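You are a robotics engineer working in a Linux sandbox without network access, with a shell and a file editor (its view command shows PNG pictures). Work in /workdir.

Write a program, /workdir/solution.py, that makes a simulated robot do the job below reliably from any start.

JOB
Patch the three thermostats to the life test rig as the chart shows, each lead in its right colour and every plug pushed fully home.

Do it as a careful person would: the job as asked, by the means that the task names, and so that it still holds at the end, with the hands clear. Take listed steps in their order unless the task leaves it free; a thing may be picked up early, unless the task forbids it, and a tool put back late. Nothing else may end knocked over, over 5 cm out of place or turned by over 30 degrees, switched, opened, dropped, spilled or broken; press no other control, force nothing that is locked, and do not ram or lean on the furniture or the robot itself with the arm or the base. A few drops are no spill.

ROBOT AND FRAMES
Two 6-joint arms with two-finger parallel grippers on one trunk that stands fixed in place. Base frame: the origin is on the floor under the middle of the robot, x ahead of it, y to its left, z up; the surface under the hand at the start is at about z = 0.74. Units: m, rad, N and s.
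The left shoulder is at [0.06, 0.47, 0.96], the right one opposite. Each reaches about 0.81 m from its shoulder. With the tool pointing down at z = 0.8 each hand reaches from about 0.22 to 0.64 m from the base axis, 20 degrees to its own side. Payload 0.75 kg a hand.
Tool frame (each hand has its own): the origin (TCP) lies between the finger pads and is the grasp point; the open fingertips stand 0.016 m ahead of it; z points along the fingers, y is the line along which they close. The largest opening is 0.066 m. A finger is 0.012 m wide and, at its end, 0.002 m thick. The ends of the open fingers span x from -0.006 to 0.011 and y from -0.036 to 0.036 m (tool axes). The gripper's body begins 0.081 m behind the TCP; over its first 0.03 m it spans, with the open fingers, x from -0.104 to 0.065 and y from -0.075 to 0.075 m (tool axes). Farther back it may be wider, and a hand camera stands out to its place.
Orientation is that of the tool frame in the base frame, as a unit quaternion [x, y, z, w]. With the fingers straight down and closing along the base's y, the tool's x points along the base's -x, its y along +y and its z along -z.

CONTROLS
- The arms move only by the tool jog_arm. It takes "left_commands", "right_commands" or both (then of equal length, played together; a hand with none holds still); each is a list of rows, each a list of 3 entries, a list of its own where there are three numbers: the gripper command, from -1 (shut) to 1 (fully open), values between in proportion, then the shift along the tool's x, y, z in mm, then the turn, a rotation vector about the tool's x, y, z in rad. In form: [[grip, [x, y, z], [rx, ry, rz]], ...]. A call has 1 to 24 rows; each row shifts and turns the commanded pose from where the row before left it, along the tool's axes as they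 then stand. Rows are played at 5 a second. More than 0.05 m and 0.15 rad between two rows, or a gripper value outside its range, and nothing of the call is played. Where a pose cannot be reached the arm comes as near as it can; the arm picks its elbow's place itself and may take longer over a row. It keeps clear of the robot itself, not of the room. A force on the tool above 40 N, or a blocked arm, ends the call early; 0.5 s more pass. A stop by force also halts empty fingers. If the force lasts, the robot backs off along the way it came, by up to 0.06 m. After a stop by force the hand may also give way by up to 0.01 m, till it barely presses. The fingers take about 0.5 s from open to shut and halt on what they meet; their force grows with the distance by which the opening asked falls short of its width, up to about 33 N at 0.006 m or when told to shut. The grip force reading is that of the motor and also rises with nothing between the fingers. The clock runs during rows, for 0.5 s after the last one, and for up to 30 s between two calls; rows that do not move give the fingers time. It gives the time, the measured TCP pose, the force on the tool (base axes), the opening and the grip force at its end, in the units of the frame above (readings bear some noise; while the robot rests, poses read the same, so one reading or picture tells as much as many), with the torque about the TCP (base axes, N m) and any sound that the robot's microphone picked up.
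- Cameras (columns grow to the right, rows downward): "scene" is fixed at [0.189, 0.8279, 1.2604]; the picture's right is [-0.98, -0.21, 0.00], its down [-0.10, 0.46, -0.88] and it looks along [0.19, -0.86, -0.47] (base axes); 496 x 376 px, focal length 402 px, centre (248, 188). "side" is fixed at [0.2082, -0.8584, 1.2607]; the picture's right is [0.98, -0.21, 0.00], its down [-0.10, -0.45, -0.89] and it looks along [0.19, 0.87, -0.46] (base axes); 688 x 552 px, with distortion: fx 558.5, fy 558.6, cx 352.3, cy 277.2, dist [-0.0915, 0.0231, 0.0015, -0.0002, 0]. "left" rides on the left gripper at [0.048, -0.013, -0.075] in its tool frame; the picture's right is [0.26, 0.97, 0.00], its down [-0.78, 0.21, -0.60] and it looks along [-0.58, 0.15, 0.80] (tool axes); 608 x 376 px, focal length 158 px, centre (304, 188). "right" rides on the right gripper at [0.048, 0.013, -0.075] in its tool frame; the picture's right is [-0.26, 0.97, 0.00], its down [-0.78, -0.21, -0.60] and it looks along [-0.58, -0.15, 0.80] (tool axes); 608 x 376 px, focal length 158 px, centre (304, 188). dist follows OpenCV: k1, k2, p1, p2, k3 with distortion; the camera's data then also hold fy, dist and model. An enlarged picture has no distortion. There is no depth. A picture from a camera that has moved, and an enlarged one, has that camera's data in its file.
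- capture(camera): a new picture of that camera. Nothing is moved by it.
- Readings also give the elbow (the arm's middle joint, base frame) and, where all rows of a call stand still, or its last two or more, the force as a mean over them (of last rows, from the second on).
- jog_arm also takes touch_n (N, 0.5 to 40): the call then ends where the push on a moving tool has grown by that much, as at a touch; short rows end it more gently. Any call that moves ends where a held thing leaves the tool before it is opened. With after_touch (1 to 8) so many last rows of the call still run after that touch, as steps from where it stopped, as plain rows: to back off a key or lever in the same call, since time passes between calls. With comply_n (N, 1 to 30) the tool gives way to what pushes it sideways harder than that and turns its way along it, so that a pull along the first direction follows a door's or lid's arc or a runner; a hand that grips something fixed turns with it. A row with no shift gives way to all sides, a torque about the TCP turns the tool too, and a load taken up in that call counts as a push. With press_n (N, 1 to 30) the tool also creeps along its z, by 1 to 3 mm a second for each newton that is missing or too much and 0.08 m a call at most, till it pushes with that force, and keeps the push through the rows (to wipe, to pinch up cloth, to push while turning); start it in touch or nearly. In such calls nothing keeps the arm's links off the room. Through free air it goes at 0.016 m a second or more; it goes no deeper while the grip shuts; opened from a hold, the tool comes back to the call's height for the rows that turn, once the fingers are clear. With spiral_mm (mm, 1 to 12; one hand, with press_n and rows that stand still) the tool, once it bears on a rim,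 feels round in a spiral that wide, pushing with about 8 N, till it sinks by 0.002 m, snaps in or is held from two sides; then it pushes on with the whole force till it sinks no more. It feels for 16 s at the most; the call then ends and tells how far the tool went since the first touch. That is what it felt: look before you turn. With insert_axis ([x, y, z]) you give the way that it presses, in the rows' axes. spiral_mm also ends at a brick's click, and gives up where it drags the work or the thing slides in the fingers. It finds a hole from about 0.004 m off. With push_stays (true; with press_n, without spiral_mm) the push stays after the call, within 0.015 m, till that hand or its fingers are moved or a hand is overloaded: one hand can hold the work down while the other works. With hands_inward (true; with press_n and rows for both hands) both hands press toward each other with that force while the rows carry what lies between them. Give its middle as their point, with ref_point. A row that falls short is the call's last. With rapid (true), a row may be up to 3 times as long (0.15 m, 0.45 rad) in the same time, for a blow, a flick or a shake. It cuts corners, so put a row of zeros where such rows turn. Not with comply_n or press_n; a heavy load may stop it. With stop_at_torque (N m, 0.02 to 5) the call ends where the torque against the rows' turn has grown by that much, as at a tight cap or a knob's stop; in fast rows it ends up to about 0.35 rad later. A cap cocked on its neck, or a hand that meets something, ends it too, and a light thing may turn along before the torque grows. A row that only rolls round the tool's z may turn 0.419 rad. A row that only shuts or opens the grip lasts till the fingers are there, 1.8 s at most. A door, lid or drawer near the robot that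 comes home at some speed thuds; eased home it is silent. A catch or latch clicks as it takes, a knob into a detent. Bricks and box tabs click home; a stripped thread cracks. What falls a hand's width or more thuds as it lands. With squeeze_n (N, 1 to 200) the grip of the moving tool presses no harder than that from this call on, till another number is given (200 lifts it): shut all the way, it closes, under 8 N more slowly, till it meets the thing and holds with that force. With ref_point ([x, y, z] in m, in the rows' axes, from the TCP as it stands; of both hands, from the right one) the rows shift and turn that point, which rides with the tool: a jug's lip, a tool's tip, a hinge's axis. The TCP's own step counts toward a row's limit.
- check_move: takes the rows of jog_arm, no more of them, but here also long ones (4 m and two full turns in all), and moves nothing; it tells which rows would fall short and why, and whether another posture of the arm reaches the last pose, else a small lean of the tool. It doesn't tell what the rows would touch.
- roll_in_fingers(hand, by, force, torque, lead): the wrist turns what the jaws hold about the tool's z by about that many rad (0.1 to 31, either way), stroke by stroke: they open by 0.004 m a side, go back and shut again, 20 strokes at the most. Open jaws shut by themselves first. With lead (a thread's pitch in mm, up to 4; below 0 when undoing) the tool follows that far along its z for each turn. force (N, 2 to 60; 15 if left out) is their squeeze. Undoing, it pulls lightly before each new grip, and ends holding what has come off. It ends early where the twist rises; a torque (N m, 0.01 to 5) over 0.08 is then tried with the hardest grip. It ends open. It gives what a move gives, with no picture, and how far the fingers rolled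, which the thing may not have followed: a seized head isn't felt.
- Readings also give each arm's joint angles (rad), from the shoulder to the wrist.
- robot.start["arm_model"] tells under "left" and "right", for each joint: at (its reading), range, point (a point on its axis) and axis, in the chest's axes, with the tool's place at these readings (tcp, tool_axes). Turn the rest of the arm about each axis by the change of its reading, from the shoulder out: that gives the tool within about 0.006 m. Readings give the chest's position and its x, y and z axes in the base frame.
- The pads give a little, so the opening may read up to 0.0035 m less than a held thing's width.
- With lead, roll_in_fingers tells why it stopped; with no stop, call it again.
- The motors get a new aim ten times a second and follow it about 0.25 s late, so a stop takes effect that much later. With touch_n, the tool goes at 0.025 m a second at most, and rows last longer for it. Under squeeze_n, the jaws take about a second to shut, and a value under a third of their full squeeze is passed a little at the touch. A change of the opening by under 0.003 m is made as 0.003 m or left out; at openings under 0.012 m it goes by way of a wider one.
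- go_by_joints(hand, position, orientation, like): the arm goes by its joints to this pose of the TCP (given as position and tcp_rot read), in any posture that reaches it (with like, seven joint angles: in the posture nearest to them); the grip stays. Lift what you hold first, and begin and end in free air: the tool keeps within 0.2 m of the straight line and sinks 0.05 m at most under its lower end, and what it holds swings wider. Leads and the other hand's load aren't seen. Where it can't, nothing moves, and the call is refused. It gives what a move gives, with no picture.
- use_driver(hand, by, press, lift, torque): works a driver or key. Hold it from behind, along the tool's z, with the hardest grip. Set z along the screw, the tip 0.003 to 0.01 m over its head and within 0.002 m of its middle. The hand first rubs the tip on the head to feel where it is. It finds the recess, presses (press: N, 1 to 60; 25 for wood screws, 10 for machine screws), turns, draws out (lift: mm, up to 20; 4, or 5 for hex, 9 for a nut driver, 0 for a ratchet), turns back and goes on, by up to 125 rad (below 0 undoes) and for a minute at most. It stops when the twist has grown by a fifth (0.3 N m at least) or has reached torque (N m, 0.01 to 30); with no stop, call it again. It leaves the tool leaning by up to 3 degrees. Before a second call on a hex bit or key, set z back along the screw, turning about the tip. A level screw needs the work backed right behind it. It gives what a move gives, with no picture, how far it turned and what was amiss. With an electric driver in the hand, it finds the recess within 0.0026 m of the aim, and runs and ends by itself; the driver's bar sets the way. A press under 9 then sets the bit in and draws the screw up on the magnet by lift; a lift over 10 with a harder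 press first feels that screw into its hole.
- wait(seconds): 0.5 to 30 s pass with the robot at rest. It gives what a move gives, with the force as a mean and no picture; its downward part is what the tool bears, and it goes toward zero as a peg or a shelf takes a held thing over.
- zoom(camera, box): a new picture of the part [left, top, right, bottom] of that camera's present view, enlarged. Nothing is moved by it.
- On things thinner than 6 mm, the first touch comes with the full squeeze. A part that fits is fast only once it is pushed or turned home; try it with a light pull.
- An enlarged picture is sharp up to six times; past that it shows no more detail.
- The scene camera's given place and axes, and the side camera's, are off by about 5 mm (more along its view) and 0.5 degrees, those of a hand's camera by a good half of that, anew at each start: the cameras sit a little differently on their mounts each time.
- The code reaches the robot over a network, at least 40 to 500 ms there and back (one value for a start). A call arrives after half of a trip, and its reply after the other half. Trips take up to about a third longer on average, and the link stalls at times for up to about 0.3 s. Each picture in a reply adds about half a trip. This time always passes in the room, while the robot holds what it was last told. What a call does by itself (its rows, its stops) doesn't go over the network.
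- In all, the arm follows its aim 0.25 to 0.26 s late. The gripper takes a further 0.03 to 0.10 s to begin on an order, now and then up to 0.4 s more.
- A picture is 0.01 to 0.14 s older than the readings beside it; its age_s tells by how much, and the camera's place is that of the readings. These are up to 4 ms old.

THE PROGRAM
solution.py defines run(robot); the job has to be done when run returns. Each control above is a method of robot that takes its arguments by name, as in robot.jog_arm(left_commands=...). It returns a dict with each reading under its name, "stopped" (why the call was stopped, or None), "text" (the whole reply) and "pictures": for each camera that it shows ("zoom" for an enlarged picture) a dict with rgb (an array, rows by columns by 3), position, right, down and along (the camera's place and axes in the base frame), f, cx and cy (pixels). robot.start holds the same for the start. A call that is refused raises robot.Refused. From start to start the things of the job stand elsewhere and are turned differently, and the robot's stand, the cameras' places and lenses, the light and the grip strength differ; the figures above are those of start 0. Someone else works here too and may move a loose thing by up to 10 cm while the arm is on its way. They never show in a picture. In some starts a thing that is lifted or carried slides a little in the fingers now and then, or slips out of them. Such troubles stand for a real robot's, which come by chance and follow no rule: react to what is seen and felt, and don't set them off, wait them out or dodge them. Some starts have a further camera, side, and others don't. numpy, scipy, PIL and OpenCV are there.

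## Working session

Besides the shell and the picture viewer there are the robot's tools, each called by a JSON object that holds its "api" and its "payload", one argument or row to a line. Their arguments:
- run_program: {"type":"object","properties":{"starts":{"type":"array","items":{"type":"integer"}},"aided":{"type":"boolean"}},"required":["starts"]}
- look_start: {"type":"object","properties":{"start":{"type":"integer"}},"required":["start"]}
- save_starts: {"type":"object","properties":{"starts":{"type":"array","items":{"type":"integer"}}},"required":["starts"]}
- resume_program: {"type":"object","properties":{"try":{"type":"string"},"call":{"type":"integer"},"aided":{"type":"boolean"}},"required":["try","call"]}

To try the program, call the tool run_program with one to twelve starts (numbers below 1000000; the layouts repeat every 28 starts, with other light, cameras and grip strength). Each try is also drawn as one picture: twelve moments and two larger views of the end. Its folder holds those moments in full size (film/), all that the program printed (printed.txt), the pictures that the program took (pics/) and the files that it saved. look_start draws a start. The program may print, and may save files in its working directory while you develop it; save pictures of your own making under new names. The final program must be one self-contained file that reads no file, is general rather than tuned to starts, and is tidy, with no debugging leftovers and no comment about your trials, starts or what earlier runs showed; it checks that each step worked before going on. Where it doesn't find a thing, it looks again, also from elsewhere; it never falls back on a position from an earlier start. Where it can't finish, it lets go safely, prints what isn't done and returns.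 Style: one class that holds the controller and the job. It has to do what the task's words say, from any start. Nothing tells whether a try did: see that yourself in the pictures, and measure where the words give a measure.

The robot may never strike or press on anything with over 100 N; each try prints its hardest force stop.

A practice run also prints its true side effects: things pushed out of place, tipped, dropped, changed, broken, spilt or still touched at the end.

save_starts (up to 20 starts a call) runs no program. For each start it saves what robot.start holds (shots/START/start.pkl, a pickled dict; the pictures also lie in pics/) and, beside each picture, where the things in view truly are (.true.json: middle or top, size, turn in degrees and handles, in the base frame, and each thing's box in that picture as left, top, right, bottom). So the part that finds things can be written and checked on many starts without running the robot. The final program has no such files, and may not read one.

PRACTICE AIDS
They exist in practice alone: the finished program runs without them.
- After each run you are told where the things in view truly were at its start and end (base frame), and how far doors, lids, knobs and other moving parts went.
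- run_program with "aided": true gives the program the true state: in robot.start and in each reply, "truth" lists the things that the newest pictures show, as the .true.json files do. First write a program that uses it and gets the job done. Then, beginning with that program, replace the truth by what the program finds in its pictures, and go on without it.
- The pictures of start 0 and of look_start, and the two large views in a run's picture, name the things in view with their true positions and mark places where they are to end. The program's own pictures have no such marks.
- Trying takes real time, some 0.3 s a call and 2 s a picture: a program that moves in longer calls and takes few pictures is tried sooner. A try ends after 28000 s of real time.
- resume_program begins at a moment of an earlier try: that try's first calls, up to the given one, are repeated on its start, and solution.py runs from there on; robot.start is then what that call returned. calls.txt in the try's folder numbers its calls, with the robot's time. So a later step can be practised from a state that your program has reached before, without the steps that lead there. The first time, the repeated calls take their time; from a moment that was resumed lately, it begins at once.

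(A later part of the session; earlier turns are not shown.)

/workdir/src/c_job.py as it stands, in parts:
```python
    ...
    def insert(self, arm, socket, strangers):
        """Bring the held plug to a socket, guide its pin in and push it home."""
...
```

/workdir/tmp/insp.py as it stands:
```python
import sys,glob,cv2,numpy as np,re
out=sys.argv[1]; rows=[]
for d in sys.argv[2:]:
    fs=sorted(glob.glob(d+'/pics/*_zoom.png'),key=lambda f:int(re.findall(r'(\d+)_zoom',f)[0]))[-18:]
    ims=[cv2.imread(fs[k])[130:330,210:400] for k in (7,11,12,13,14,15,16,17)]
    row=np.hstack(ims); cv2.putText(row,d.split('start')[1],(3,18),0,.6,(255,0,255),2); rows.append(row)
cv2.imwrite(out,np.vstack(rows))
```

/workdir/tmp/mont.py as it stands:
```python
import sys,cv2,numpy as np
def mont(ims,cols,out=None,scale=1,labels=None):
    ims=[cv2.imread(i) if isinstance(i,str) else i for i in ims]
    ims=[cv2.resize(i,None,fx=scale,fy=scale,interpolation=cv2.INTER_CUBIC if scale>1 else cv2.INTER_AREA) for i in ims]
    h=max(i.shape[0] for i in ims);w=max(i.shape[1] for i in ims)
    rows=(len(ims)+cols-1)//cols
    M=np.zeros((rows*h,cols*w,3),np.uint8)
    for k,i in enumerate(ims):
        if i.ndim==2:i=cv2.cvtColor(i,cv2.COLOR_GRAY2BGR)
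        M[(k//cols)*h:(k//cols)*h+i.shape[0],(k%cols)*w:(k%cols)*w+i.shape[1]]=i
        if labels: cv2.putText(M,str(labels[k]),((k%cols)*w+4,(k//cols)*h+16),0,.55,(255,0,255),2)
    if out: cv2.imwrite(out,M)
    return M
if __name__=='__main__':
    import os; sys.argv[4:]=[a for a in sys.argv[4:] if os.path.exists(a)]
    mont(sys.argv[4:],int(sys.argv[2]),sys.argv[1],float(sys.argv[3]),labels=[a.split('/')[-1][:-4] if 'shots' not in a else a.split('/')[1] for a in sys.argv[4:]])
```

View /workdir/tmp/m1.png

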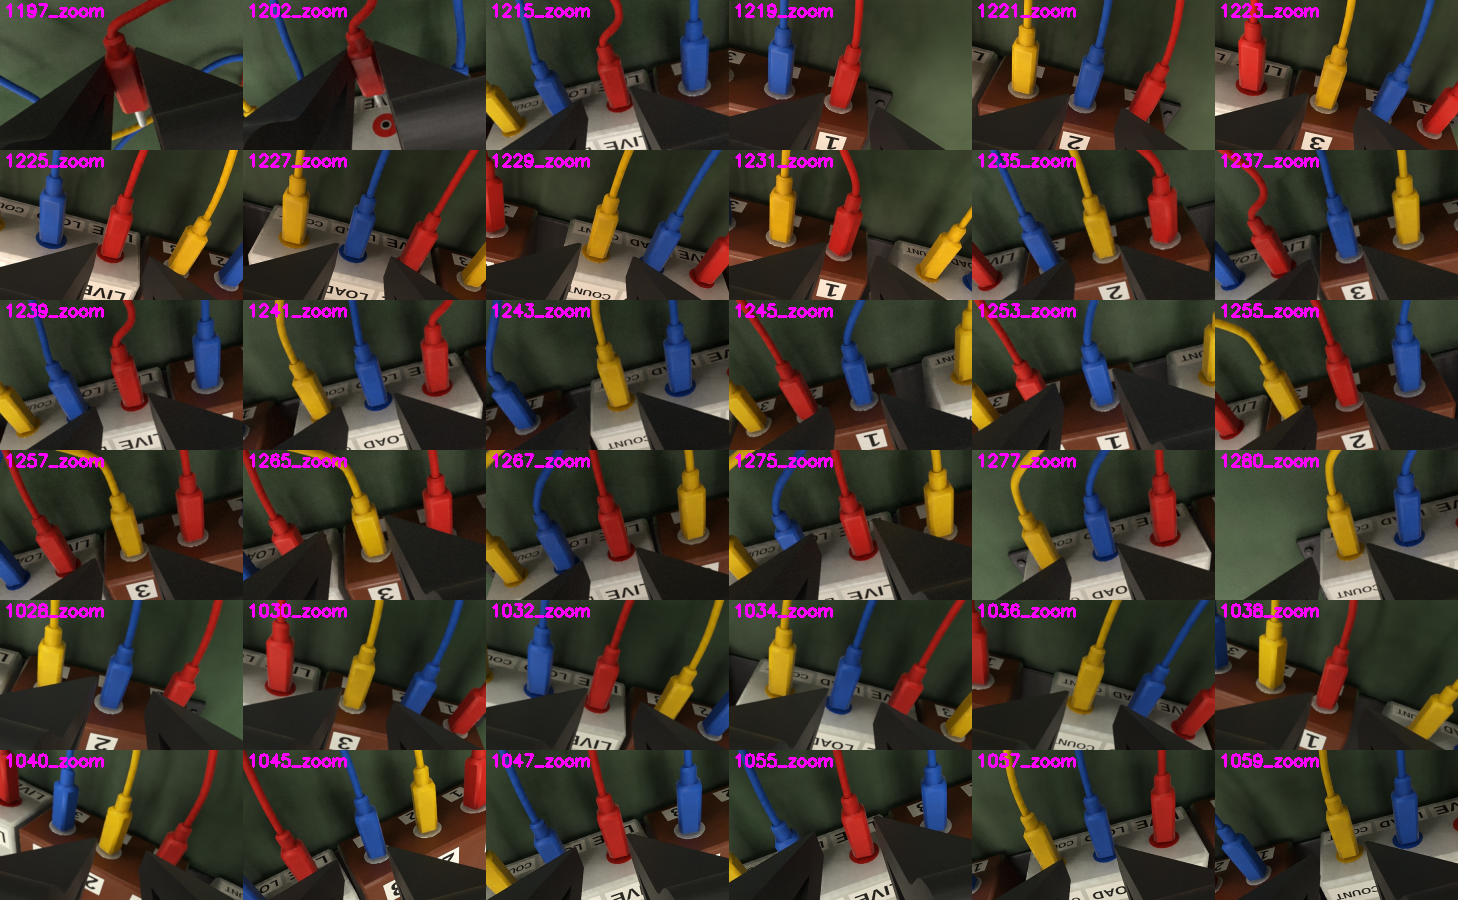

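View /workdir/runs/039_start11208/film.png

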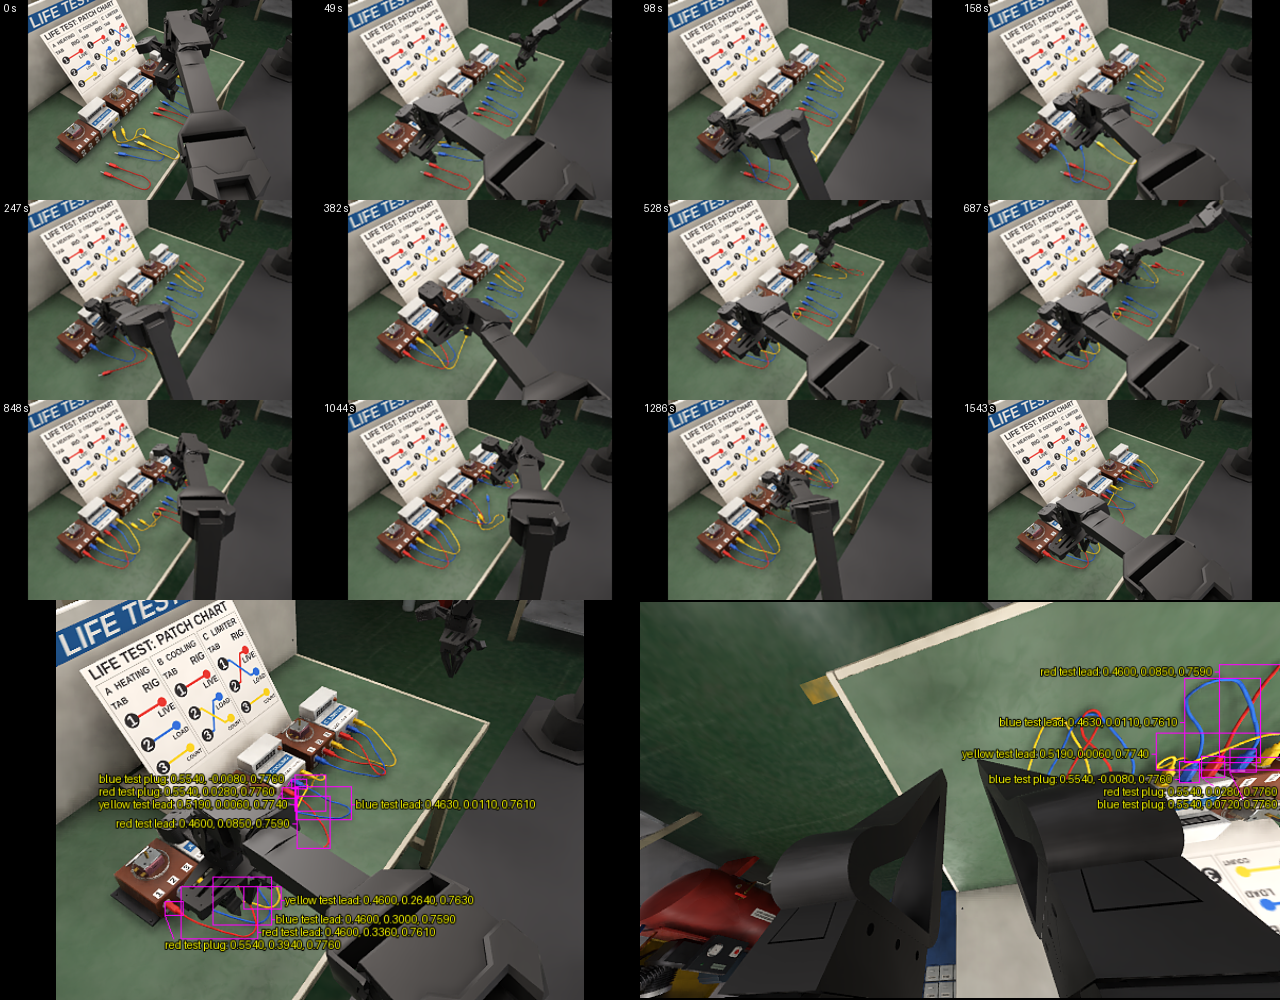

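{"api": "run_program", "payload": {
  "starts": [28009,28010,28011,28012,28014,28015,28016,28019,28023,28024,28026,28027]
}}

```text
start 28009: the program ran to its end; ended at 1437 s after 939 calls; force stops 5, the hardest at 40 N; side effects: none; picture: runs/040_start28009/film.png
truly, at the start (base frame, m): red test lead middle [0.432, 0.187, 0.743]; red test plug middle [0.498, 0.262, 0.746], turned -52.0 degrees; red test plug middle [0.521, 0.232, 0.746], turned -52.0 degrees; blue test lead middle [0.302, 0.176, 0.743]; blue test plug middle [0.402, 0.159, 0.746], turned -111.0 degrees; blue test plug middle [0.386, 0.123, 0.746], turned -110.0 degrees; yellow test lead middle [0.352, 0.068, 0.743]; yellow test plug middle [0.451, 0.085, 0.746], turned -92.0 degrees; yellow test plug middle [0.45, 0.047, 0.746], turned -92.0 degrees; red test lead middle [0.385, -0.076, 0.743]; red test plug middle [0.485, -0.07, 0.746], turned -98.0 degrees; red test plug middle [0.48, -0.108, 0.746], turned -98.0 degrees; blue test lead middle [0.343, -0.161, 0.743]; blue test plug middle [0.443, -0.164, 0.746], turned -103.0 degrees; blue test plug middle [0.435, -0.201, 0.746], turned -103.0 degrees; yellow test lead middle [0.381, -0.011, 0.743]
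truly, at the end (base frame, m): red test lead middle [0.461, 0.185, 0.759]; red test plug middle [0.554, 0.244, 0.776], turned -90.0 degrees; red test plug middle [0.554, 0.128, 0.776], turned -90.0 degrees; blue test lead middle [0.461, 0.152, 0.761]; blue test plug middle [0.554, 0.208, 0.776], turned -90.0 degrees; blue test plug middle [0.554, 0.092, 0.776], turned -90.0 degrees; yellow test lead middle [0.461, 0.114, 0.76]; yellow test plug middle [0.554, 0.172, 0.776], turned -90.0 degrees; yellow test plug middle [0.554, 0.056, 0.776], turned -90.0 degrees; red test lead middle [0.467, -0.088, 0.758]; red test plug middle [0.554, -0.006, 0.776], turned -89.0 degrees; red test plug middle [0.554, -0.122, 0.776], turned -90.0 degrees; blue test lead middle [0.458, -0.117, 0.759]; blue test plug middle [0.554, -0.078, 0.776], turned -89.0 degrees; blue test plug middle [0.554, -0.158, 0.776], turned -90.0 degrees; yellow test lead middle [0.464, -0.114, 0.764]

start 28010: the program ran to its end; ended at 970 s after 791 calls; force stops 1, the hardest at 40 N; side effects: none; picture: runs/040_start28010/film.png
truly, at the start (base frame, m): red test lead middle [0.261, 0.234, 0.743]; red test plug middle [0.36, 0.247, 0.746], turned -94.0 degrees; red test plug middle [0.358, 0.209, 0.746], turned -94.0 degrees; blue test lead middle [0.354, 0.154, 0.743]; blue test plug middle [0.449, 0.187, 0.746], turned -82.0 degrees; blue test plug middle [0.454, 0.149, 0.746], turned -82.0 degrees; yellow test lead middle [0.314, 0.066, 0.743]; yellow test plug middle [0.408, 0.101, 0.746], turned -81.0 degrees; yellow test plug middle [0.414, 0.063, 0.746], turned -81.0 degrees; red test lead middle [0.359, -0.067, 0.743]; red test plug middle [0.458, -0.083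, 0.746], turned -110.0 degrees; red test plug middle [0.445, -0.119, 0.746], turned -110.0 degrees; blue test lead middle [0.304, -0.236, 0.744]; blue test plug middle [0.372, -0.163, 0.746], turned -55.0 degrees; blue test plug middle [0.395, -0.194, 0.746], turned -54.0 degrees; yellow test lead middle [0.31, -0.023, 0.744]
truly, at the end (base frame, m): red test lead middle [0.41, 0.185, 0.762]; red test plug middle [0.504, 0.244, 0.776], turned -90.0 degrees; red test plug middle [0.504, 0.128, 0.776], turned -90.0 degrees; blue test lead middle [0.41, 0.15, 0.76]; blue test plug middle [0.503, 0.208, 0.776], turned -90.0 degrees; blue test plug middle [0.504, 0.092, 0.776], turned -90.0 degrees; yellow test lead middle [0.41, 0.113, 0.76]; yellow test plug middle [0.504, 0.172, 0.776], turned -90.0 degrees; yellow test plug middle [0.504, 0.056, 0.776], turned -90.0 degrees; red test lead middle [0.411, -0.067, 0.76]; red test plug middle [0.504, -0.006, 0.776], turned -89.0 degrees; red test plug middle [0.504, -0.122, 0.776], turned -89.0 degrees; blue test lead middle [0.407, -0.117, 0.765]; blue test plug middle [0.504, -0.078, 0.776], turned -90.0 degrees; blue test plug middle [0.504, -0.158, 0.776], turned -90.0 degrees; yellow test lead middle [0.422, -0.097, 0.765]

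start 28011: the program ran to its end; ended at 1005 s after 817 calls; force stops 1, the hardest at 40 N; side effects: none; picture: runs/040_start28011/film.png
truly, at the start (base frame, m): red test lead middle [0.332, 0.383, 0.743]; red test plug middle [0.432, 0.395, 0.746], turned -94.0 degrees; red test plug middle [0.429, 0.357, 0.746], turned -94.0 degrees; blue test lead middle [0.304, 0.265, 0.743]; blue test plug middle [0.403, 0.278, 0.746], turned -93.0 degrees; blue test plug middle [0.401, 0.24, 0.746], turned -93.0 degrees; yellow test lead middle [0.363, 0.114, 0.743]; yellow test plug middle [0.427, 0.191, 0.746], turned -51.0 degrees; yellow test plug middle [0.451, 0.162, 0.746], turned -51.0 degrees; red test lead middle [0.378, -0.025, 0.743]; red test plug middle [0.472, 0.009, 0.746], turned -82.0 degrees; red test plug middle [0.478, -0.029, 0.746], turned -82.0 degrees; blue test lead middle [0.29, -0.118, 0.743]; blue test plug middle [0.375, -0.064, 0.746], turned -69.0 degrees; blue test plug middle [0.388, -0.099, 0.746], turned -69.0 degrees; yellow test lead middle [0.381, 0.046, 0.743]
truly, at the end (base frame, m): red test lead middle [0.41, 0.285, 0.762]; red test plug middle [0.504, 0.344, 0.776], turned -90.0 degrees; red test plug middle [0.504, 0.228, 0.776], turned -90.0 degrees; blue test lead middle [0.41, 0.25, 0.76]; blue test plug middle [0.504, 0.308, 0.776], turned -90.0 degrees; blue test plug middle [0.504, 0.192, 0.776], turned -90.0 degrees; yellow test lead middle [0.41, 0.215, 0.761]; yellow test plug middle [0.504, 0.272, 0.776], turned -90.0 degrees; yellow test plug middle [0.504, 0.156, 0.776], turned -90.0 degrees; red test lead middle [0.413, 0.025, 0.76]; red test plug middle [0.504, 0.094, 0.776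], turned -89.0 degrees; red test plug middle [0.504, -0.022, 0.776], turned -89.0 degrees; blue test lead middle [0.407, -0.017, 0.763]; blue test plug middle [0.504, 0.022, 0.776], turned -90.0 degrees; blue test plug middle [0.504, -0.058, 0.776], turned -90.0 degrees; yellow test lead middle [0.416, -0.008, 0.762]

start 28012: the program ran to its end; ended at 1081 s after 912 calls; force stops 3, the hardest at 40 N; side effects: none; picture: runs/040_start28012/film.png
truly, at the start (base frame, m): red test lead middle [0.289, 0.185, 0.743]; red test plug middle [0.388, 0.198, 0.746], turned -94.0 degrees; red test plug middle [0.386, 0.16, 0.746], turned -94.0 degrees; blue test lead middle [0.425, 0.264, 0.743]; blue test plug middle [0.523, 0.24, 0.746], turned -115.0 degrees; blue test plug middle [0.507, 0.206, 0.746], turned -115.0 degrees; yellow test lead middle [0.375, 0.108, 0.743]; yellow test plug middle [0.474, 0.123, 0.746], turned -93.0 degrees; yellow test plug middle [0.473, 0.085, 0.746], turned -93.0 degrees; red test lead middle [0.387, -0.023, 0.743]; red test plug middle [0.488, -0.03, 0.746], turned -106.0 degrees; red test plug middle [0.477, -0.067, 0.746], turned -106.0 degrees; blue test lead middle [0.39, -0.09, 0.743]; blue test plug middle [0.487, -0.116, 0.746], turned -116.0 degrees; blue test plug middle [0.47, -0.15, 0.746], turned -116.0 degrees; yellow test lead middle [0.331, 0.035, 0.743]
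truly, at the end (base frame, m): red test lead middle [0.46, 0.236, 0.762]; red test plug middle [0.554, 0.294, 0.776], turned -90.0 degrees; red test plug middle [0.554, 0.178, 0.776], turned -90.0 degrees; blue test lead middle [0.46, 0.201, 0.76]; blue test plug middle [0.554, 0.258, 0.776], turned -90.0 degrees; blue test plug middle [0.554, 0.142, 0.776], turned -90.0 degrees; yellow test lead middle [0.46, 0.163, 0.761]; yellow test plug middle [0.554, 0.222, 0.776], turned -90.0 degrees; yellow test plug middle [0.554, 0.106, 0.776], turned -90.0 degrees; red test lead middle [0.461, -0.017, 0.76]; red test plug middle [0.554, 0.044, 0.776], turned -90.0 degrees; red test plug middle [0.554, -0.072, 0.776], turned -90.0 degrees; blue test lead middle [0.457, -0.068, 0.764]; blue test plug middle [0.554, -0.028, 0.776], turned -90.0 degrees; blue test plug middle [0.554, -0.108, 0.776], turned -90.0 degrees; yellow test lead middle [0.471, -0.048, 0.765]

start 28014: the program ran to its end; ended at 1118 s after 884 calls; force stops 1, the hardest at 40 N; side effects: none; picture: runs/040_start28014/film.png
truly, at the start (base frame, m): red test lead middle [0.439, 0.352, 0.743]; red test plug middle [0.537, 0.334, 0.746], turned -111.0 degrees; red test plug middle [0.524, 0.299, 0.746], turned -111.0 degrees; blue test lead middle [0.321, 0.15, 0.743]; blue test plug middle [0.396, 0.217, 0.746], turned -59.0 degrees; blue test plug middle [0.416, 0.185, 0.746], turned -59.0 degrees; yellow test lead middle [0.405, 0.155, 0.747]; yellow test plug middle [0.504, 0.17, 0.746], turned -94.0 degrees; yellow test plug middle [0.501, 0.132, 0.746], turned -94.0 degrees; red test lead middle [0.438, -0.015, 0.748]; red test plug middle [0.536, -0.031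, 0.746], turned -111.0 degrees; red test plug middle [0.522, -0.067, 0.746], turned -111.0 degrees; blue test lead middle [0.365, -0.115, 0.743]; blue test plug middle [0.466, -0.12, 0.746], turned -104.0 degrees; blue test plug middle [0.457, -0.157, 0.746], turned -104.0 degrees; yellow test lead middle [0.364, -0.012, 0.743]
truly, at the end (base frame, m): red test lead middle [0.461, 0.24, 0.758]; red test plug middle [0.554, 0.294, 0.776], turned -90.0 degrees; red test plug middle [0.554, 0.178, 0.776], turned -90.0 degrees; blue test lead middle [0.46, 0.2, 0.761]; blue test plug middle [0.554, 0.258, 0.776], turned -90.0 degrees; blue test plug middle [0.554, 0.142, 0.776], turned -90.0 degrees; yellow test lead middle [0.461, 0.163, 0.761]; yellow test plug middle [0.554, 0.222, 0.776], turned -90.0 degrees; yellow test plug middle [0.554, 0.106, 0.776], turned -90.0 degrees; red test lead middle [0.464, -0.034, 0.765]; red test plug middle [0.554, 0.044, 0.776], turned -90.0 degrees; red test plug middle [0.554, -0.072, 0.776], turned -90.0 degrees; blue test lead middle [0.466, -0.093, 0.759]; blue test plug middle [0.554, -0.028, 0.776], turned -89.0 degrees; blue test plug middle [0.554, -0.108, 0.776], turned -90.0 degrees; yellow test lead middle [0.464, -0.061, 0.766]

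start 28015: the program ran to its end; ended at 1290 s after 1045 calls; force stops 0; side effects: none; picture: runs/040_start28015/film.png
truly, at the start (base frame, m): red test lead middle [0.307, 0.291, 0.743]; red test plug middle [0.405, 0.313, 0.746], turned -89.0 degrees; red test plug middle [0.406, 0.275, 0.746], turned -89.0 degrees; blue test lead middle [0.29, 0.228, 0.743]; blue test plug middle [0.389, 0.21, 0.746], turned -111.0 degrees; blue test plug middle [0.375, 0.175, 0.746], turned -111.0 degrees; yellow test lead middle [0.39, 0.166, 0.743]; yellow test plug middle [0.489, 0.153, 0.746], turned -109.0 degrees; yellow test plug middle [0.478, 0.117, 0.746], turned -109.0 degrees; red test lead middle [0.384, -0.018, 0.743]; red test plug middle [0.484, -0.025, 0.746], turned -105.0 degrees; red test plug middle [0.474, -0.062, 0.746], turned -105.0 degrees; blue test lead middle [0.287, -0.151, 0.744]; blue test plug middle [0.373, -0.099, 0.746], turned -71.0 degrees; blue test plug middle [0.386, -0.135, 0.746], turned -70.0 degrees; yellow test lead middle [0.378, 0.045, 0.743]
truly, at the end (base frame, m): red test lead middle [0.41, 0.236, 0.761]; red test plug middle [0.504, 0.294, 0.776], turned -90.0 degrees; red test plug middle [0.504, 0.178, 0.776], turned -90.0 degrees; blue test lead middle [0.41, 0.201, 0.759]; blue test plug middle [0.504, 0.258, 0.776], turned -90.0 degrees; blue test plug middle [0.504, 0.142, 0.776], turned -90.0 degrees; yellow test lead middle [0.422, 0.164, 0.76]; yellow test plug middle [0.504, 0.106, 0.776], turned -90.0 degrees; yellow test plug middle [0.504, 0.222, 0.776], turned -90.0 degrees; red test lead middle [0.411, -0.015, 0.759]; red test plug middle [0.504, 0.044, 0.776], turned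 -90.0 degrees; red test plug middle [0.504, -0.072, 0.776], turned -90.0 degrees; blue test lead middle [0.409, -0.055, 0.76]; blue test plug middle [0.504, -0.028, 0.776], turned -90.0 degrees; blue test plug middle [0.504, -0.108, 0.776], turned -90.0 degrees; yellow test lead middle [0.42, -0.068, 0.766]

start 28016: the program ran to its end; ended at 1179 s after 985 calls; force stops 5, the hardest at 40 N; side effects: none; picture: runs/040_start28016/film.png
truly, at the start (base frame, m): red test lead middle [0.289, 0.303, 0.743]; red test plug middle [0.389, 0.309, 0.746], turned -98.0 degrees; red test plug middle [0.384, 0.271, 0.746], turned -98.0 degrees; blue test lead middle [0.268, 0.176, 0.743]; blue test plug middle [0.365, 0.204, 0.746], turned -85.0 degrees; blue test plug middle [0.368, 0.166, 0.746], turned -85.0 degrees; yellow test lead middle [0.316, 0.081, 0.743]; yellow test plug middle [0.406, 0.126, 0.746], turned -74.0 degrees; yellow test plug middle [0.416, 0.089, 0.746], turned -74.0 degrees; red test lead middle [0.358, -0.016, 0.744]; red test plug middle [0.457, -0.035, 0.746], turned -113.0 degrees; red test plug middle [0.441, -0.068, 0.746], turned -108.0 degrees; blue test lead middle [0.359, -0.135, 0.743]; blue test plug middle [0.458, -0.123, 0.746], turned -94.0 degrees; blue test plug middle [0.456, -0.161, 0.746], turned -94.0 degrees; yellow test lead middle [0.342, 0.017, 0.743]
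truly, at the end (base frame, m): red test lead middle [0.411, 0.236, 0.759]; red test plug middle [0.504, 0.294, 0.776], turned -90.0 degrees; red test plug middle [0.504, 0.178, 0.776], turned -90.0 degrees; blue test lead middle [0.41, 0.201, 0.76]; blue test plug middle [0.504, 0.258, 0.776], turned -90.0 degrees; blue test plug middle [0.504, 0.142, 0.776], turned -90.0 degrees; yellow test lead middle [0.41, 0.164, 0.762]; yellow test plug middle [0.504, 0.222, 0.776], turned -90.0 degrees; yellow test plug middle [0.504, 0.106, 0.776], turned -90.0 degrees; red test lead middle [0.469, -0.069, 0.776]; red test plug middle [0.504, 0.043, 0.776], turned -89.0 degrees; red test plug middle [0.503, -0.072, 0.776], turned -90.0 degrees; blue test lead middle [0.452, -0.103, 0.764]; blue test plug middle [0.504, -0.028, 0.776], turned -90.0 degrees; blue test plug middle [0.504, -0.108, 0.776], turned -90.0 degrees; yellow test lead middle [0.415, -0.068, 0.76]

start 28019: the program ran to its end; ended at 1500 s after 981 calls; force stops 0; side effects: none; picture: runs/040_start28019/film.png
truly, at the start (base frame, m): red test lead middle [0.28, 0.181, 0.743]; red test plug middle [0.35, 0.252, 0.746], turned -55.0 degrees; red test plug middle [0.372, 0.221, 0.746], turned -55.0 degrees; blue test lead middle [0.371, 0.213, 0.744]; blue test plug middle [0.47, 0.235, 0.746], turned -95.0 degrees; blue test plug middle [0.467, 0.197, 0.746], turned -95.0 degrees; yellow test lead middle [0.39, 0.114, 0.743]; yellow test plug middle [0.487, 0.089, 0.746], turned -116.0 degrees; yellow test plug middle [0.47, 0.055, 0.746], turned -116.0 degrees; red test lead middle [0.296, -0.118, 0.743]; red test plug middle [0.388, -0.08, 0.746], turned -78.0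 degrees; red test plug middle [0.396, -0.117, 0.746], turned -78.0 degrees; blue test lead middle [0.316, -0.183, 0.743]; blue test plug middle [0.415, -0.165, 0.746], turned -91.0 degrees; blue test plug middle [0.414, -0.203, 0.746], turned -91.0 degrees; yellow test lead middle [0.38, -0.03, 0.743]
truly, at the end (base frame, m): red test lead middle [0.41, 0.186, 0.761]; red test plug middle [0.504, 0.244, 0.776], turned -89.0 degrees; red test plug middle [0.504, 0.128, 0.776], turned -90.0 degrees; blue test lead middle [0.41, 0.145, 0.76]; blue test plug middle [0.504, 0.208, 0.776], turned -90.0 degrees; blue test plug middle [0.504, 0.092, 0.776], turned -90.0 degrees; yellow test lead middle [0.411, 0.114, 0.759]; yellow test plug middle [0.504, 0.172, 0.776], turned -90.0 degrees; yellow test plug middle [0.504, 0.056, 0.776], turned -90.0 degrees; red test lead middle [0.41, -0.061, 0.762]; red test plug middle [0.504, -0.006, 0.776], turned -90.0 degrees; red test plug middle [0.504, -0.122, 0.776], turned -90.0 degrees; blue test lead middle [0.408, -0.117, 0.759]; blue test plug middle [0.504, -0.078, 0.776], turned -90.0 degrees; blue test plug middle [0.504, -0.158, 0.776], turned -90.0 degrees; yellow test lead middle [0.414, -0.118, 0.762]

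start 28023: the program ran to its end; ended at 1451 s after 894 calls; force stops 13, the hardest at 40 N; side effects: none; picture: runs/040_start28023/film.png
truly, at the start (base frame, m): red test lead middle [0.382, 0.288, 0.743]; red test plug middle [0.482, 0.274, 0.746], turned -109.0 degrees; red test plug middle [0.469, 0.238, 0.746], turned -109.0 degrees; blue test lead middle [0.427, 0.149, 0.743]; blue test plug middle [0.525, 0.174, 0.746], turned -87.0 degrees; blue test plug middle [0.527, 0.136, 0.746], turned -87.0 degrees; yellow test lead middle [0.397, 0.068, 0.743]; yellow test plug middle [0.497, 0.082, 0.746], turned -93.0 degrees; yellow test plug middle [0.495, 0.044, 0.746], turned -93.0 degrees; red test lead middle [0.372, -0.075, 0.743]; red test plug middle [0.472, -0.079, 0.746], turned -103.0 degrees; red test plug middle [0.464, -0.116, 0.746], turned -103.0 degrees; blue test lead middle [0.431, -0.204, 0.743]; blue test plug middle [0.522, -0.16, 0.746], turned -76.0 degrees; blue test plug middle [0.532, -0.197, 0.746], turned -76.0 degrees; yellow test lead middle [0.394, 0.011, 0.743]
truly, at the end (base frame, m): red test lead middle [0.46, 0.185, 0.762]; red test plug middle [0.554, 0.244, 0.776], turned -90.0 degrees; red test plug middle [0.553, 0.128, 0.776], turned -90.0 degrees; blue test lead middle [0.461, 0.152, 0.759]; blue test plug middle [0.554, 0.208, 0.776], turned -90.0 degrees; blue test plug middle [0.554, 0.092, 0.776], turned -90.0 degrees; yellow test lead middle [0.46, 0.114, 0.761]; yellow test plug middle [0.554, 0.172, 0.776], turned -90.0 degrees; yellow test plug middle [0.554, 0.056, 0.776], turned -90.0 degrees; red test lead middle [0.46, -0.065, 0.765]; red test plug middle [0.554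, -0.006, 0.776], turned -90.0 degrees; red test plug middle [0.554, -0.122, 0.776], turned -90.0 degrees; blue test lead middle [0.458, -0.118, 0.759]; blue test plug middle [0.554, -0.078, 0.776], turned -90.0 degrees; blue test plug middle [0.554, -0.158, 0.776], turned -90.0 degrees; yellow test lead middle [0.464, -0.118, 0.763]

start 28024: the program ran to its end; ended at 1053 s after 887 calls; force stops 0; side effects: none; picture: runs/040_start28024/film.png
truly, at the start (base frame, m): red test lead middle [0.345, 0.286, 0.743]; red test plug middle [0.445, 0.289, 0.746], turned -99.0 degrees; red test plug middle [0.44, 0.252, 0.746], turned -99.0 degrees; blue test lead middle [0.287, 0.215, 0.743]; blue test plug middle [0.388, 0.208, 0.746], turned -105.0 degrees; blue test plug middle [0.378, 0.171, 0.746], turned -105.0 degrees; yellow test lead middle [0.384, 0.154, 0.743]; yellow test plug middle [0.484, 0.165, 0.746], turned -119.0 degrees; yellow test plug middle [0.466, 0.132, 0.746], turned -119.0 degrees; red test lead middle [0.382, -0.039, 0.744]; red test plug middle [0.478, -0.035, 0.746], turned -98.0 degrees; red test plug middle [0.481, -0.069, 0.746], turned -99.0 degrees; blue test lead middle [0.374, -0.136, 0.743]; blue test plug middle [0.474, -0.121, 0.746], turned -92.0 degrees; blue test plug middle [0.472, -0.159, 0.746], turned -92.0 degrees; yellow test lead middle [0.372, 0.011, 0.744]
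truly, at the end (base frame, m): red test lead middle [0.411, 0.236, 0.76]; red test plug middle [0.504, 0.294, 0.776], turned -90.0 degrees; red test plug middle [0.504, 0.178, 0.776], turned -90.0 degrees; blue test lead middle [0.41, 0.2, 0.761]; blue test plug middle [0.504, 0.258, 0.776], turned -90.0 degrees; blue test plug middle [0.504, 0.142, 0.776], turned -90.0 degrees; yellow test lead middle [0.417, 0.147, 0.759]; yellow test plug middle [0.504, 0.222, 0.776], turned -90.0 degrees; yellow test plug middle [0.504, 0.106, 0.776], turned -90.0 degrees; red test lead middle [0.43, -0.023, 0.766]; red test plug middle [0.504, 0.044, 0.776], turned 90.0 degrees; red test plug middle [0.504, -0.072, 0.776], turned 90.0 degrees; blue test lead middle [0.408, -0.069, 0.761]; blue test plug middle [0.504, -0.028, 0.776], turned -90.0 degrees; blue test plug middle [0.504, -0.108, 0.776], turned -90.0 degrees; yellow test lead middle [0.415, -0.067, 0.76]

start 28026: the program ran to its end; ended at 1371 s after 871 calls; force stops 2, the hardest at 40 N; side effects: none; picture: runs/040_start28026/film.png
truly, at the start (base frame, m): red test lead middle [0.343, 0.266, 0.743]; red test plug middle [0.441, 0.288, 0.746], turned -88.0 degrees; red test plug middle [0.442, 0.25, 0.746], turned -88.0 degrees; blue test lead middle [0.439, 0.174, 0.746]; blue test plug middle [0.516, 0.23, 0.746], turned -54.0 degrees; blue test plug middle [0.538, 0.199, 0.746], turned -54.0 degrees; yellow test lead middle [0.354, 0.158, 0.743]; yellow test plug middle [0.453, 0.145, 0.746], turned -109.0 degrees; yellow test plug middle [0.441, 0.109, 0.746], turned -109.0 degrees; red test lead middle [0.374, -0.04, 0.744]; red test plug middle [0.473, -0.039,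 0.746], turned -99.0 degrees; red test plug middle [0.469, -0.076, 0.746], turned -101.0 degrees; blue test lead middle [0.4, -0.153, 0.743]; blue test plug middle [0.494, -0.116, 0.746], turned -79.0 degrees; blue test plug middle [0.501, -0.154, 0.746], turned -79.0 degrees; yellow test lead middle [0.348, 0.008, 0.744]
truly, at the end (base frame, m): red test lead middle [0.472, 0.22, 0.762]; red test plug middle [0.554, 0.294, 0.776], turned -90.0 degrees; red test plug middle [0.554, 0.178, 0.776], turned -90.0 degrees; blue test lead middle [0.465, 0.197, 0.76]; blue test plug middle [0.554, 0.142, 0.776], turned 90.0 degrees; blue test plug middle [0.554, 0.258, 0.776], turned 90.0 degrees; yellow test lead middle [0.468, 0.151, 0.759]; yellow test plug middle [0.554, 0.222, 0.776], turned -90.0 degrees; yellow test plug middle [0.554, 0.106, 0.776], turned -90.0 degrees; red test lead middle [0.461, -0.014, 0.759]; red test plug middle [0.554, 0.044, 0.776], turned -90.0 degrees; red test plug middle [0.554, -0.072, 0.776], turned -90.0 degrees; blue test lead middle [0.458, -0.068, 0.759]; blue test plug middle [0.554, -0.028, 0.776], turned -89.0 degrees; blue test plug middle [0.554, -0.108, 0.776], turned -90.0 degrees; yellow test lead middle [0.464, -0.069, 0.763]

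start 28027: the program ran to its end; ended at 1085 s after 864 calls; force stops 0; side effects: none; picture: runs/040_start28027/film.png
truly, at the start (base frame, m): red test lead middle [0.3, 0.293, 0.743]; red test plug middle [0.4, 0.303, 0.746], turned -95.0 degrees; red test plug middle [0.396, 0.265, 0.746], turned -95.0 degrees; blue test lead middle [0.385, 0.25, 0.743]; blue test plug middle [0.487, 0.248, 0.746], turned -122.0 degrees; blue test plug middle [0.467, 0.216, 0.746], turned -122.0 degrees; yellow test lead middle [0.373, 0.101, 0.743]; yellow test plug middle [0.453, 0.151, 0.746], turned -57.0 degrees; yellow test plug middle [0.473, 0.119, 0.746], turned -57.0 degrees; red test lead middle [0.388, -0.047, 0.743]; red test plug middle [0.488, -0.043, 0.746], turned -98.0 degrees; red test plug middle [0.483, -0.08, 0.746], turned -98.0 degrees; blue test lead middle [0.313, -0.132, 0.743]; blue test plug middle [0.414, -0.125, 0.746], turned -97.0 degrees; blue test plug middle [0.409, -0.163, 0.746], turned -97.0 degrees; yellow test lead middle [0.296, 0.054, 0.743]
truly, at the end (base frame, m): red test lead middle [0.413, 0.22, 0.762]; red test plug middle [0.504, 0.294, 0.776], turned -90.0 degrees; red test plug middle [0.504, 0.178, 0.776], turned -90.0 degrees; blue test lead middle [0.415, 0.196, 0.76]; blue test plug middle [0.504, 0.258, 0.776], turned -90.0 degrees; blue test plug middle [0.504, 0.142, 0.776], turned -90.0 degrees; yellow test lead middle [0.411, 0.174, 0.764]; yellow test plug middle [0.504, 0.222, 0.776], turned -90.0 degrees; yellow test plug middle [0.504, 0.106, 0.776], turned -90.0 degrees; red test lead middle [0.411, -0.014, 0.759]; red test plug middle [0.504, 0.044, 0.776], turned -90.0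 degrees; red test plug middle [0.504, -0.072, 0.776], turned -90.0 degrees; blue test lead middle [0.408, -0.068, 0.76]; blue test plug middle [0.504, -0.028, 0.776], turned -90.0 degrees; blue test plug middle [0.504, -0.108, 0.776], turned -90.0 degrees; yellow test lead middle [0.414, -0.067, 0.764]
```

```bash
cd /workdir && cmp solution.py tmp/final_2.py && cmp solution.py runs/040_start28027/solution.py && echo "same file"; for d in runs/040_*; do echo "$d: printed $(wc -c < $d/printed.txt) bytes $(head -3 $d/printed.txt)"; done; python3 tmp/insp.py tmp/m1.png $(ls -d runs/040_* | head -6); python3 tmp/insp.py tmp/m2.png $(ls -d runs/040_* | tail -6)
```

```text
same file
runs/040_start28009: printed 0 bytes 
runs/040_start28010: printed 0 bytes 
runs/040_start28011: printed 0 bytes 
runs/040_start28012: printed 0 bytes 
runs/040_start28014: printed 0 bytes 
runs/040_start28015: printed 0 bytes 
runs/040_start28016: printed 0 bytes 
runs/040_start28019: printed 0 bytes 
runs/040_start28023: printed 0 bytes 
runs/040_start28024: printed 0 bytes 
runs/040_start28026: printed 0 bytes 
runs/040_start28027: printed 0 bytes 
```

View /workdir/tmp/m1.png

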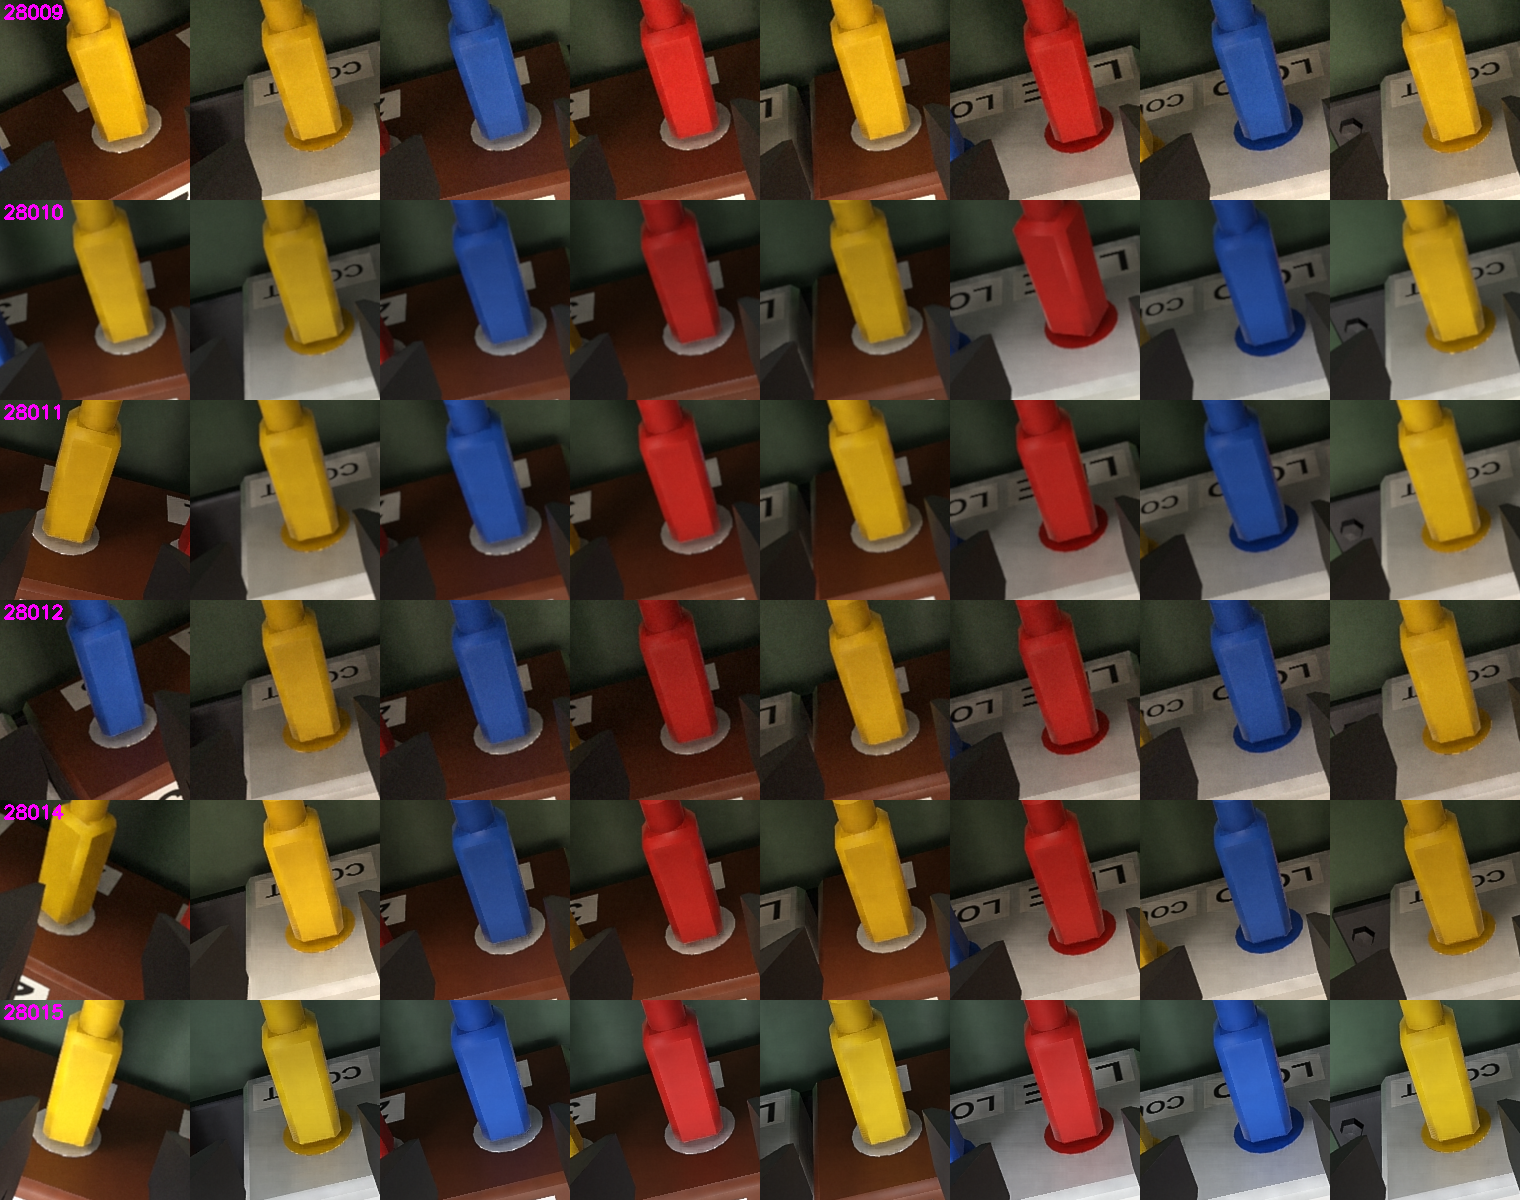

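View /workdir/tmp/m2.png

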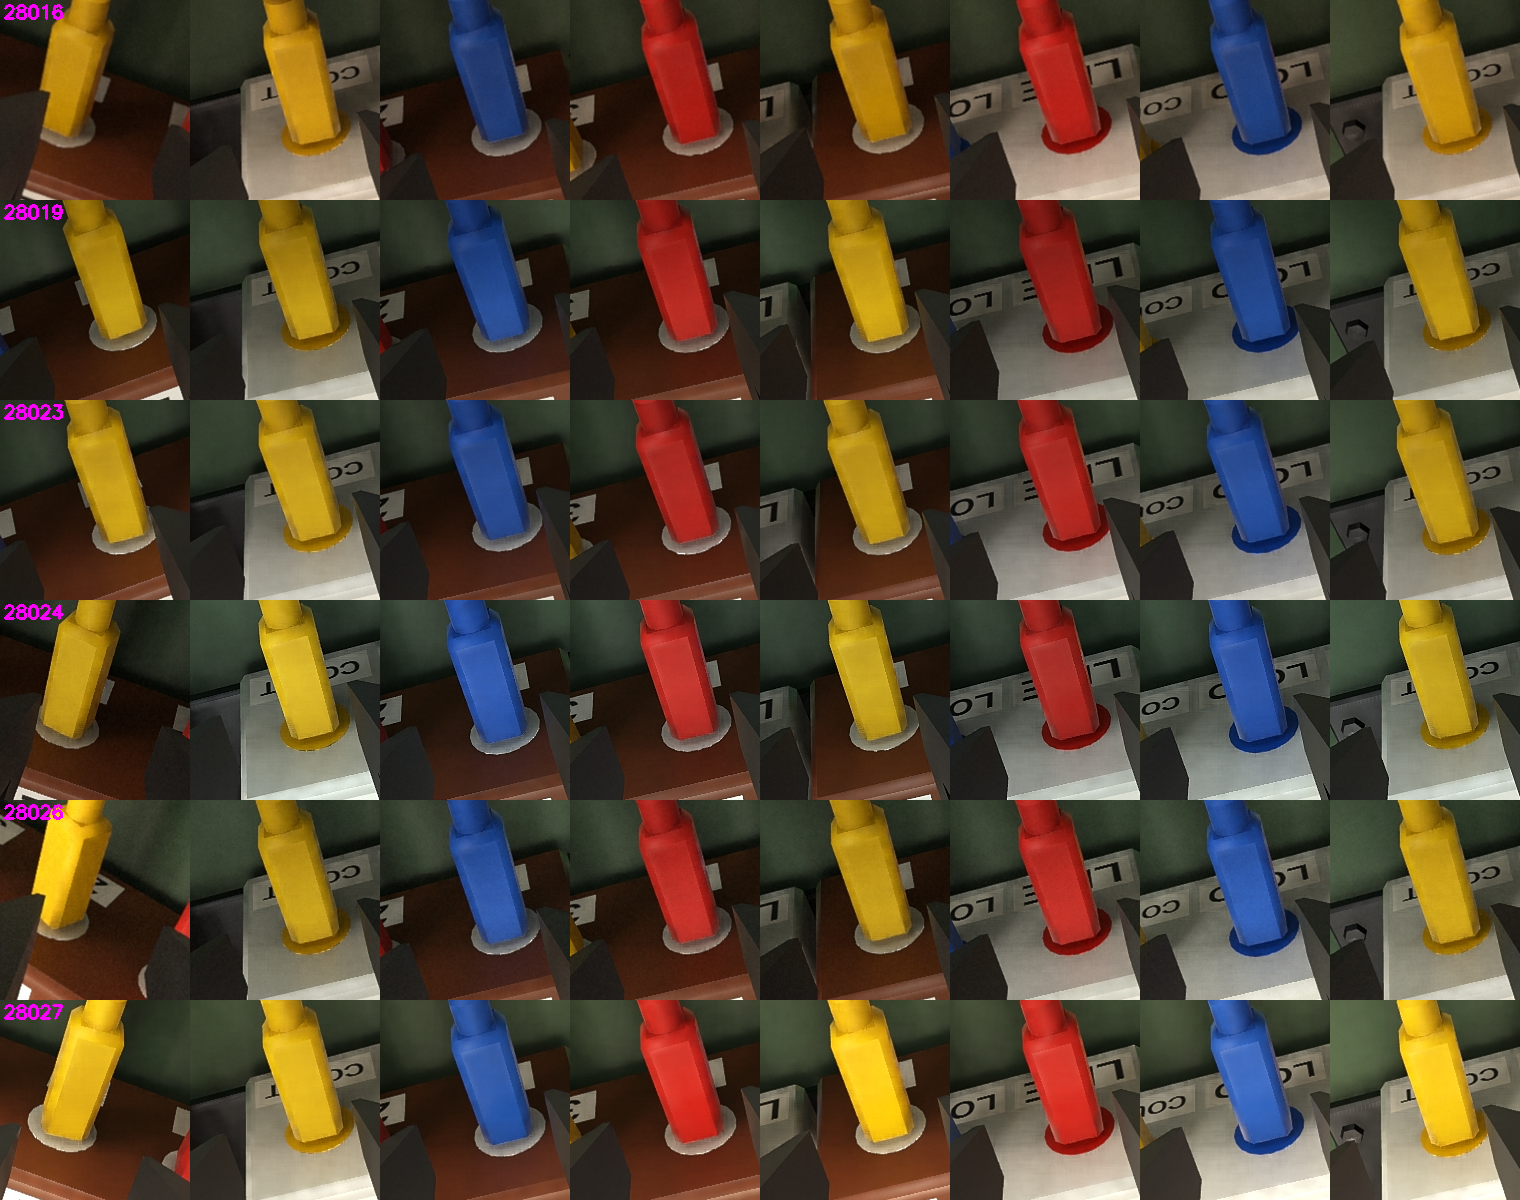

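```bash
cd /workdir && python3 - <<'E'
import cv2,glob,re,sys,numpy as np
sys.path.insert(0,'tmp')
from mont import mont
def zooms(s): return sorted(glob.glob(f'runs/0*_start{s}/pics/*_zoom.png'),key=lambda f:int(re.findall(r'(\d+)_zoom',f)[0]))
a=zooms(28010); b=zooms(28012); c=zooms(28016)
mont([a[-3],a[-2],b[-12],b[-13],c[-9],c[-8]],3,'tmp/m1.png',0.8,labels=['28010 C LIVE','28010 C LOAD','28012 B tab 2','28012 B tab 1','28016 B LIVE','28016 B LOAD'])
z=zooms(11225); print(len(z))
mont(z[-126:-21],15,'tmp/m2.png',0.17)
for d in sorted(glob.glob('runs/039_*')+glob.glob('runs/040_*')):
    print(d[-5:],len(glob.glob(d+'/pics/*_zoom.png')),len(glob.glob(d+'/pics/*.png')),end=' | ')
E
```

```text
314
11200 214 218 | 11201 201 205 | 11202 229 233 | 11203 207 211 | 11204 225 229 | 11205 236 240 | 11207 225 229 | 11208 235 239 | 11213 231 235 | 11217 199 203 | 11221 214 218 | 11225 314 318 | 28009 218 222 | 28010 188 192 | 28011 193 197 | 28012 214 218 | 28014 206 210 | 28015 253 257 | 28016 212 216 | 28019 234 238 | 28023 214 218 | 28024 209 213 | 28026 210 214 | 28027 204 208 | 
```

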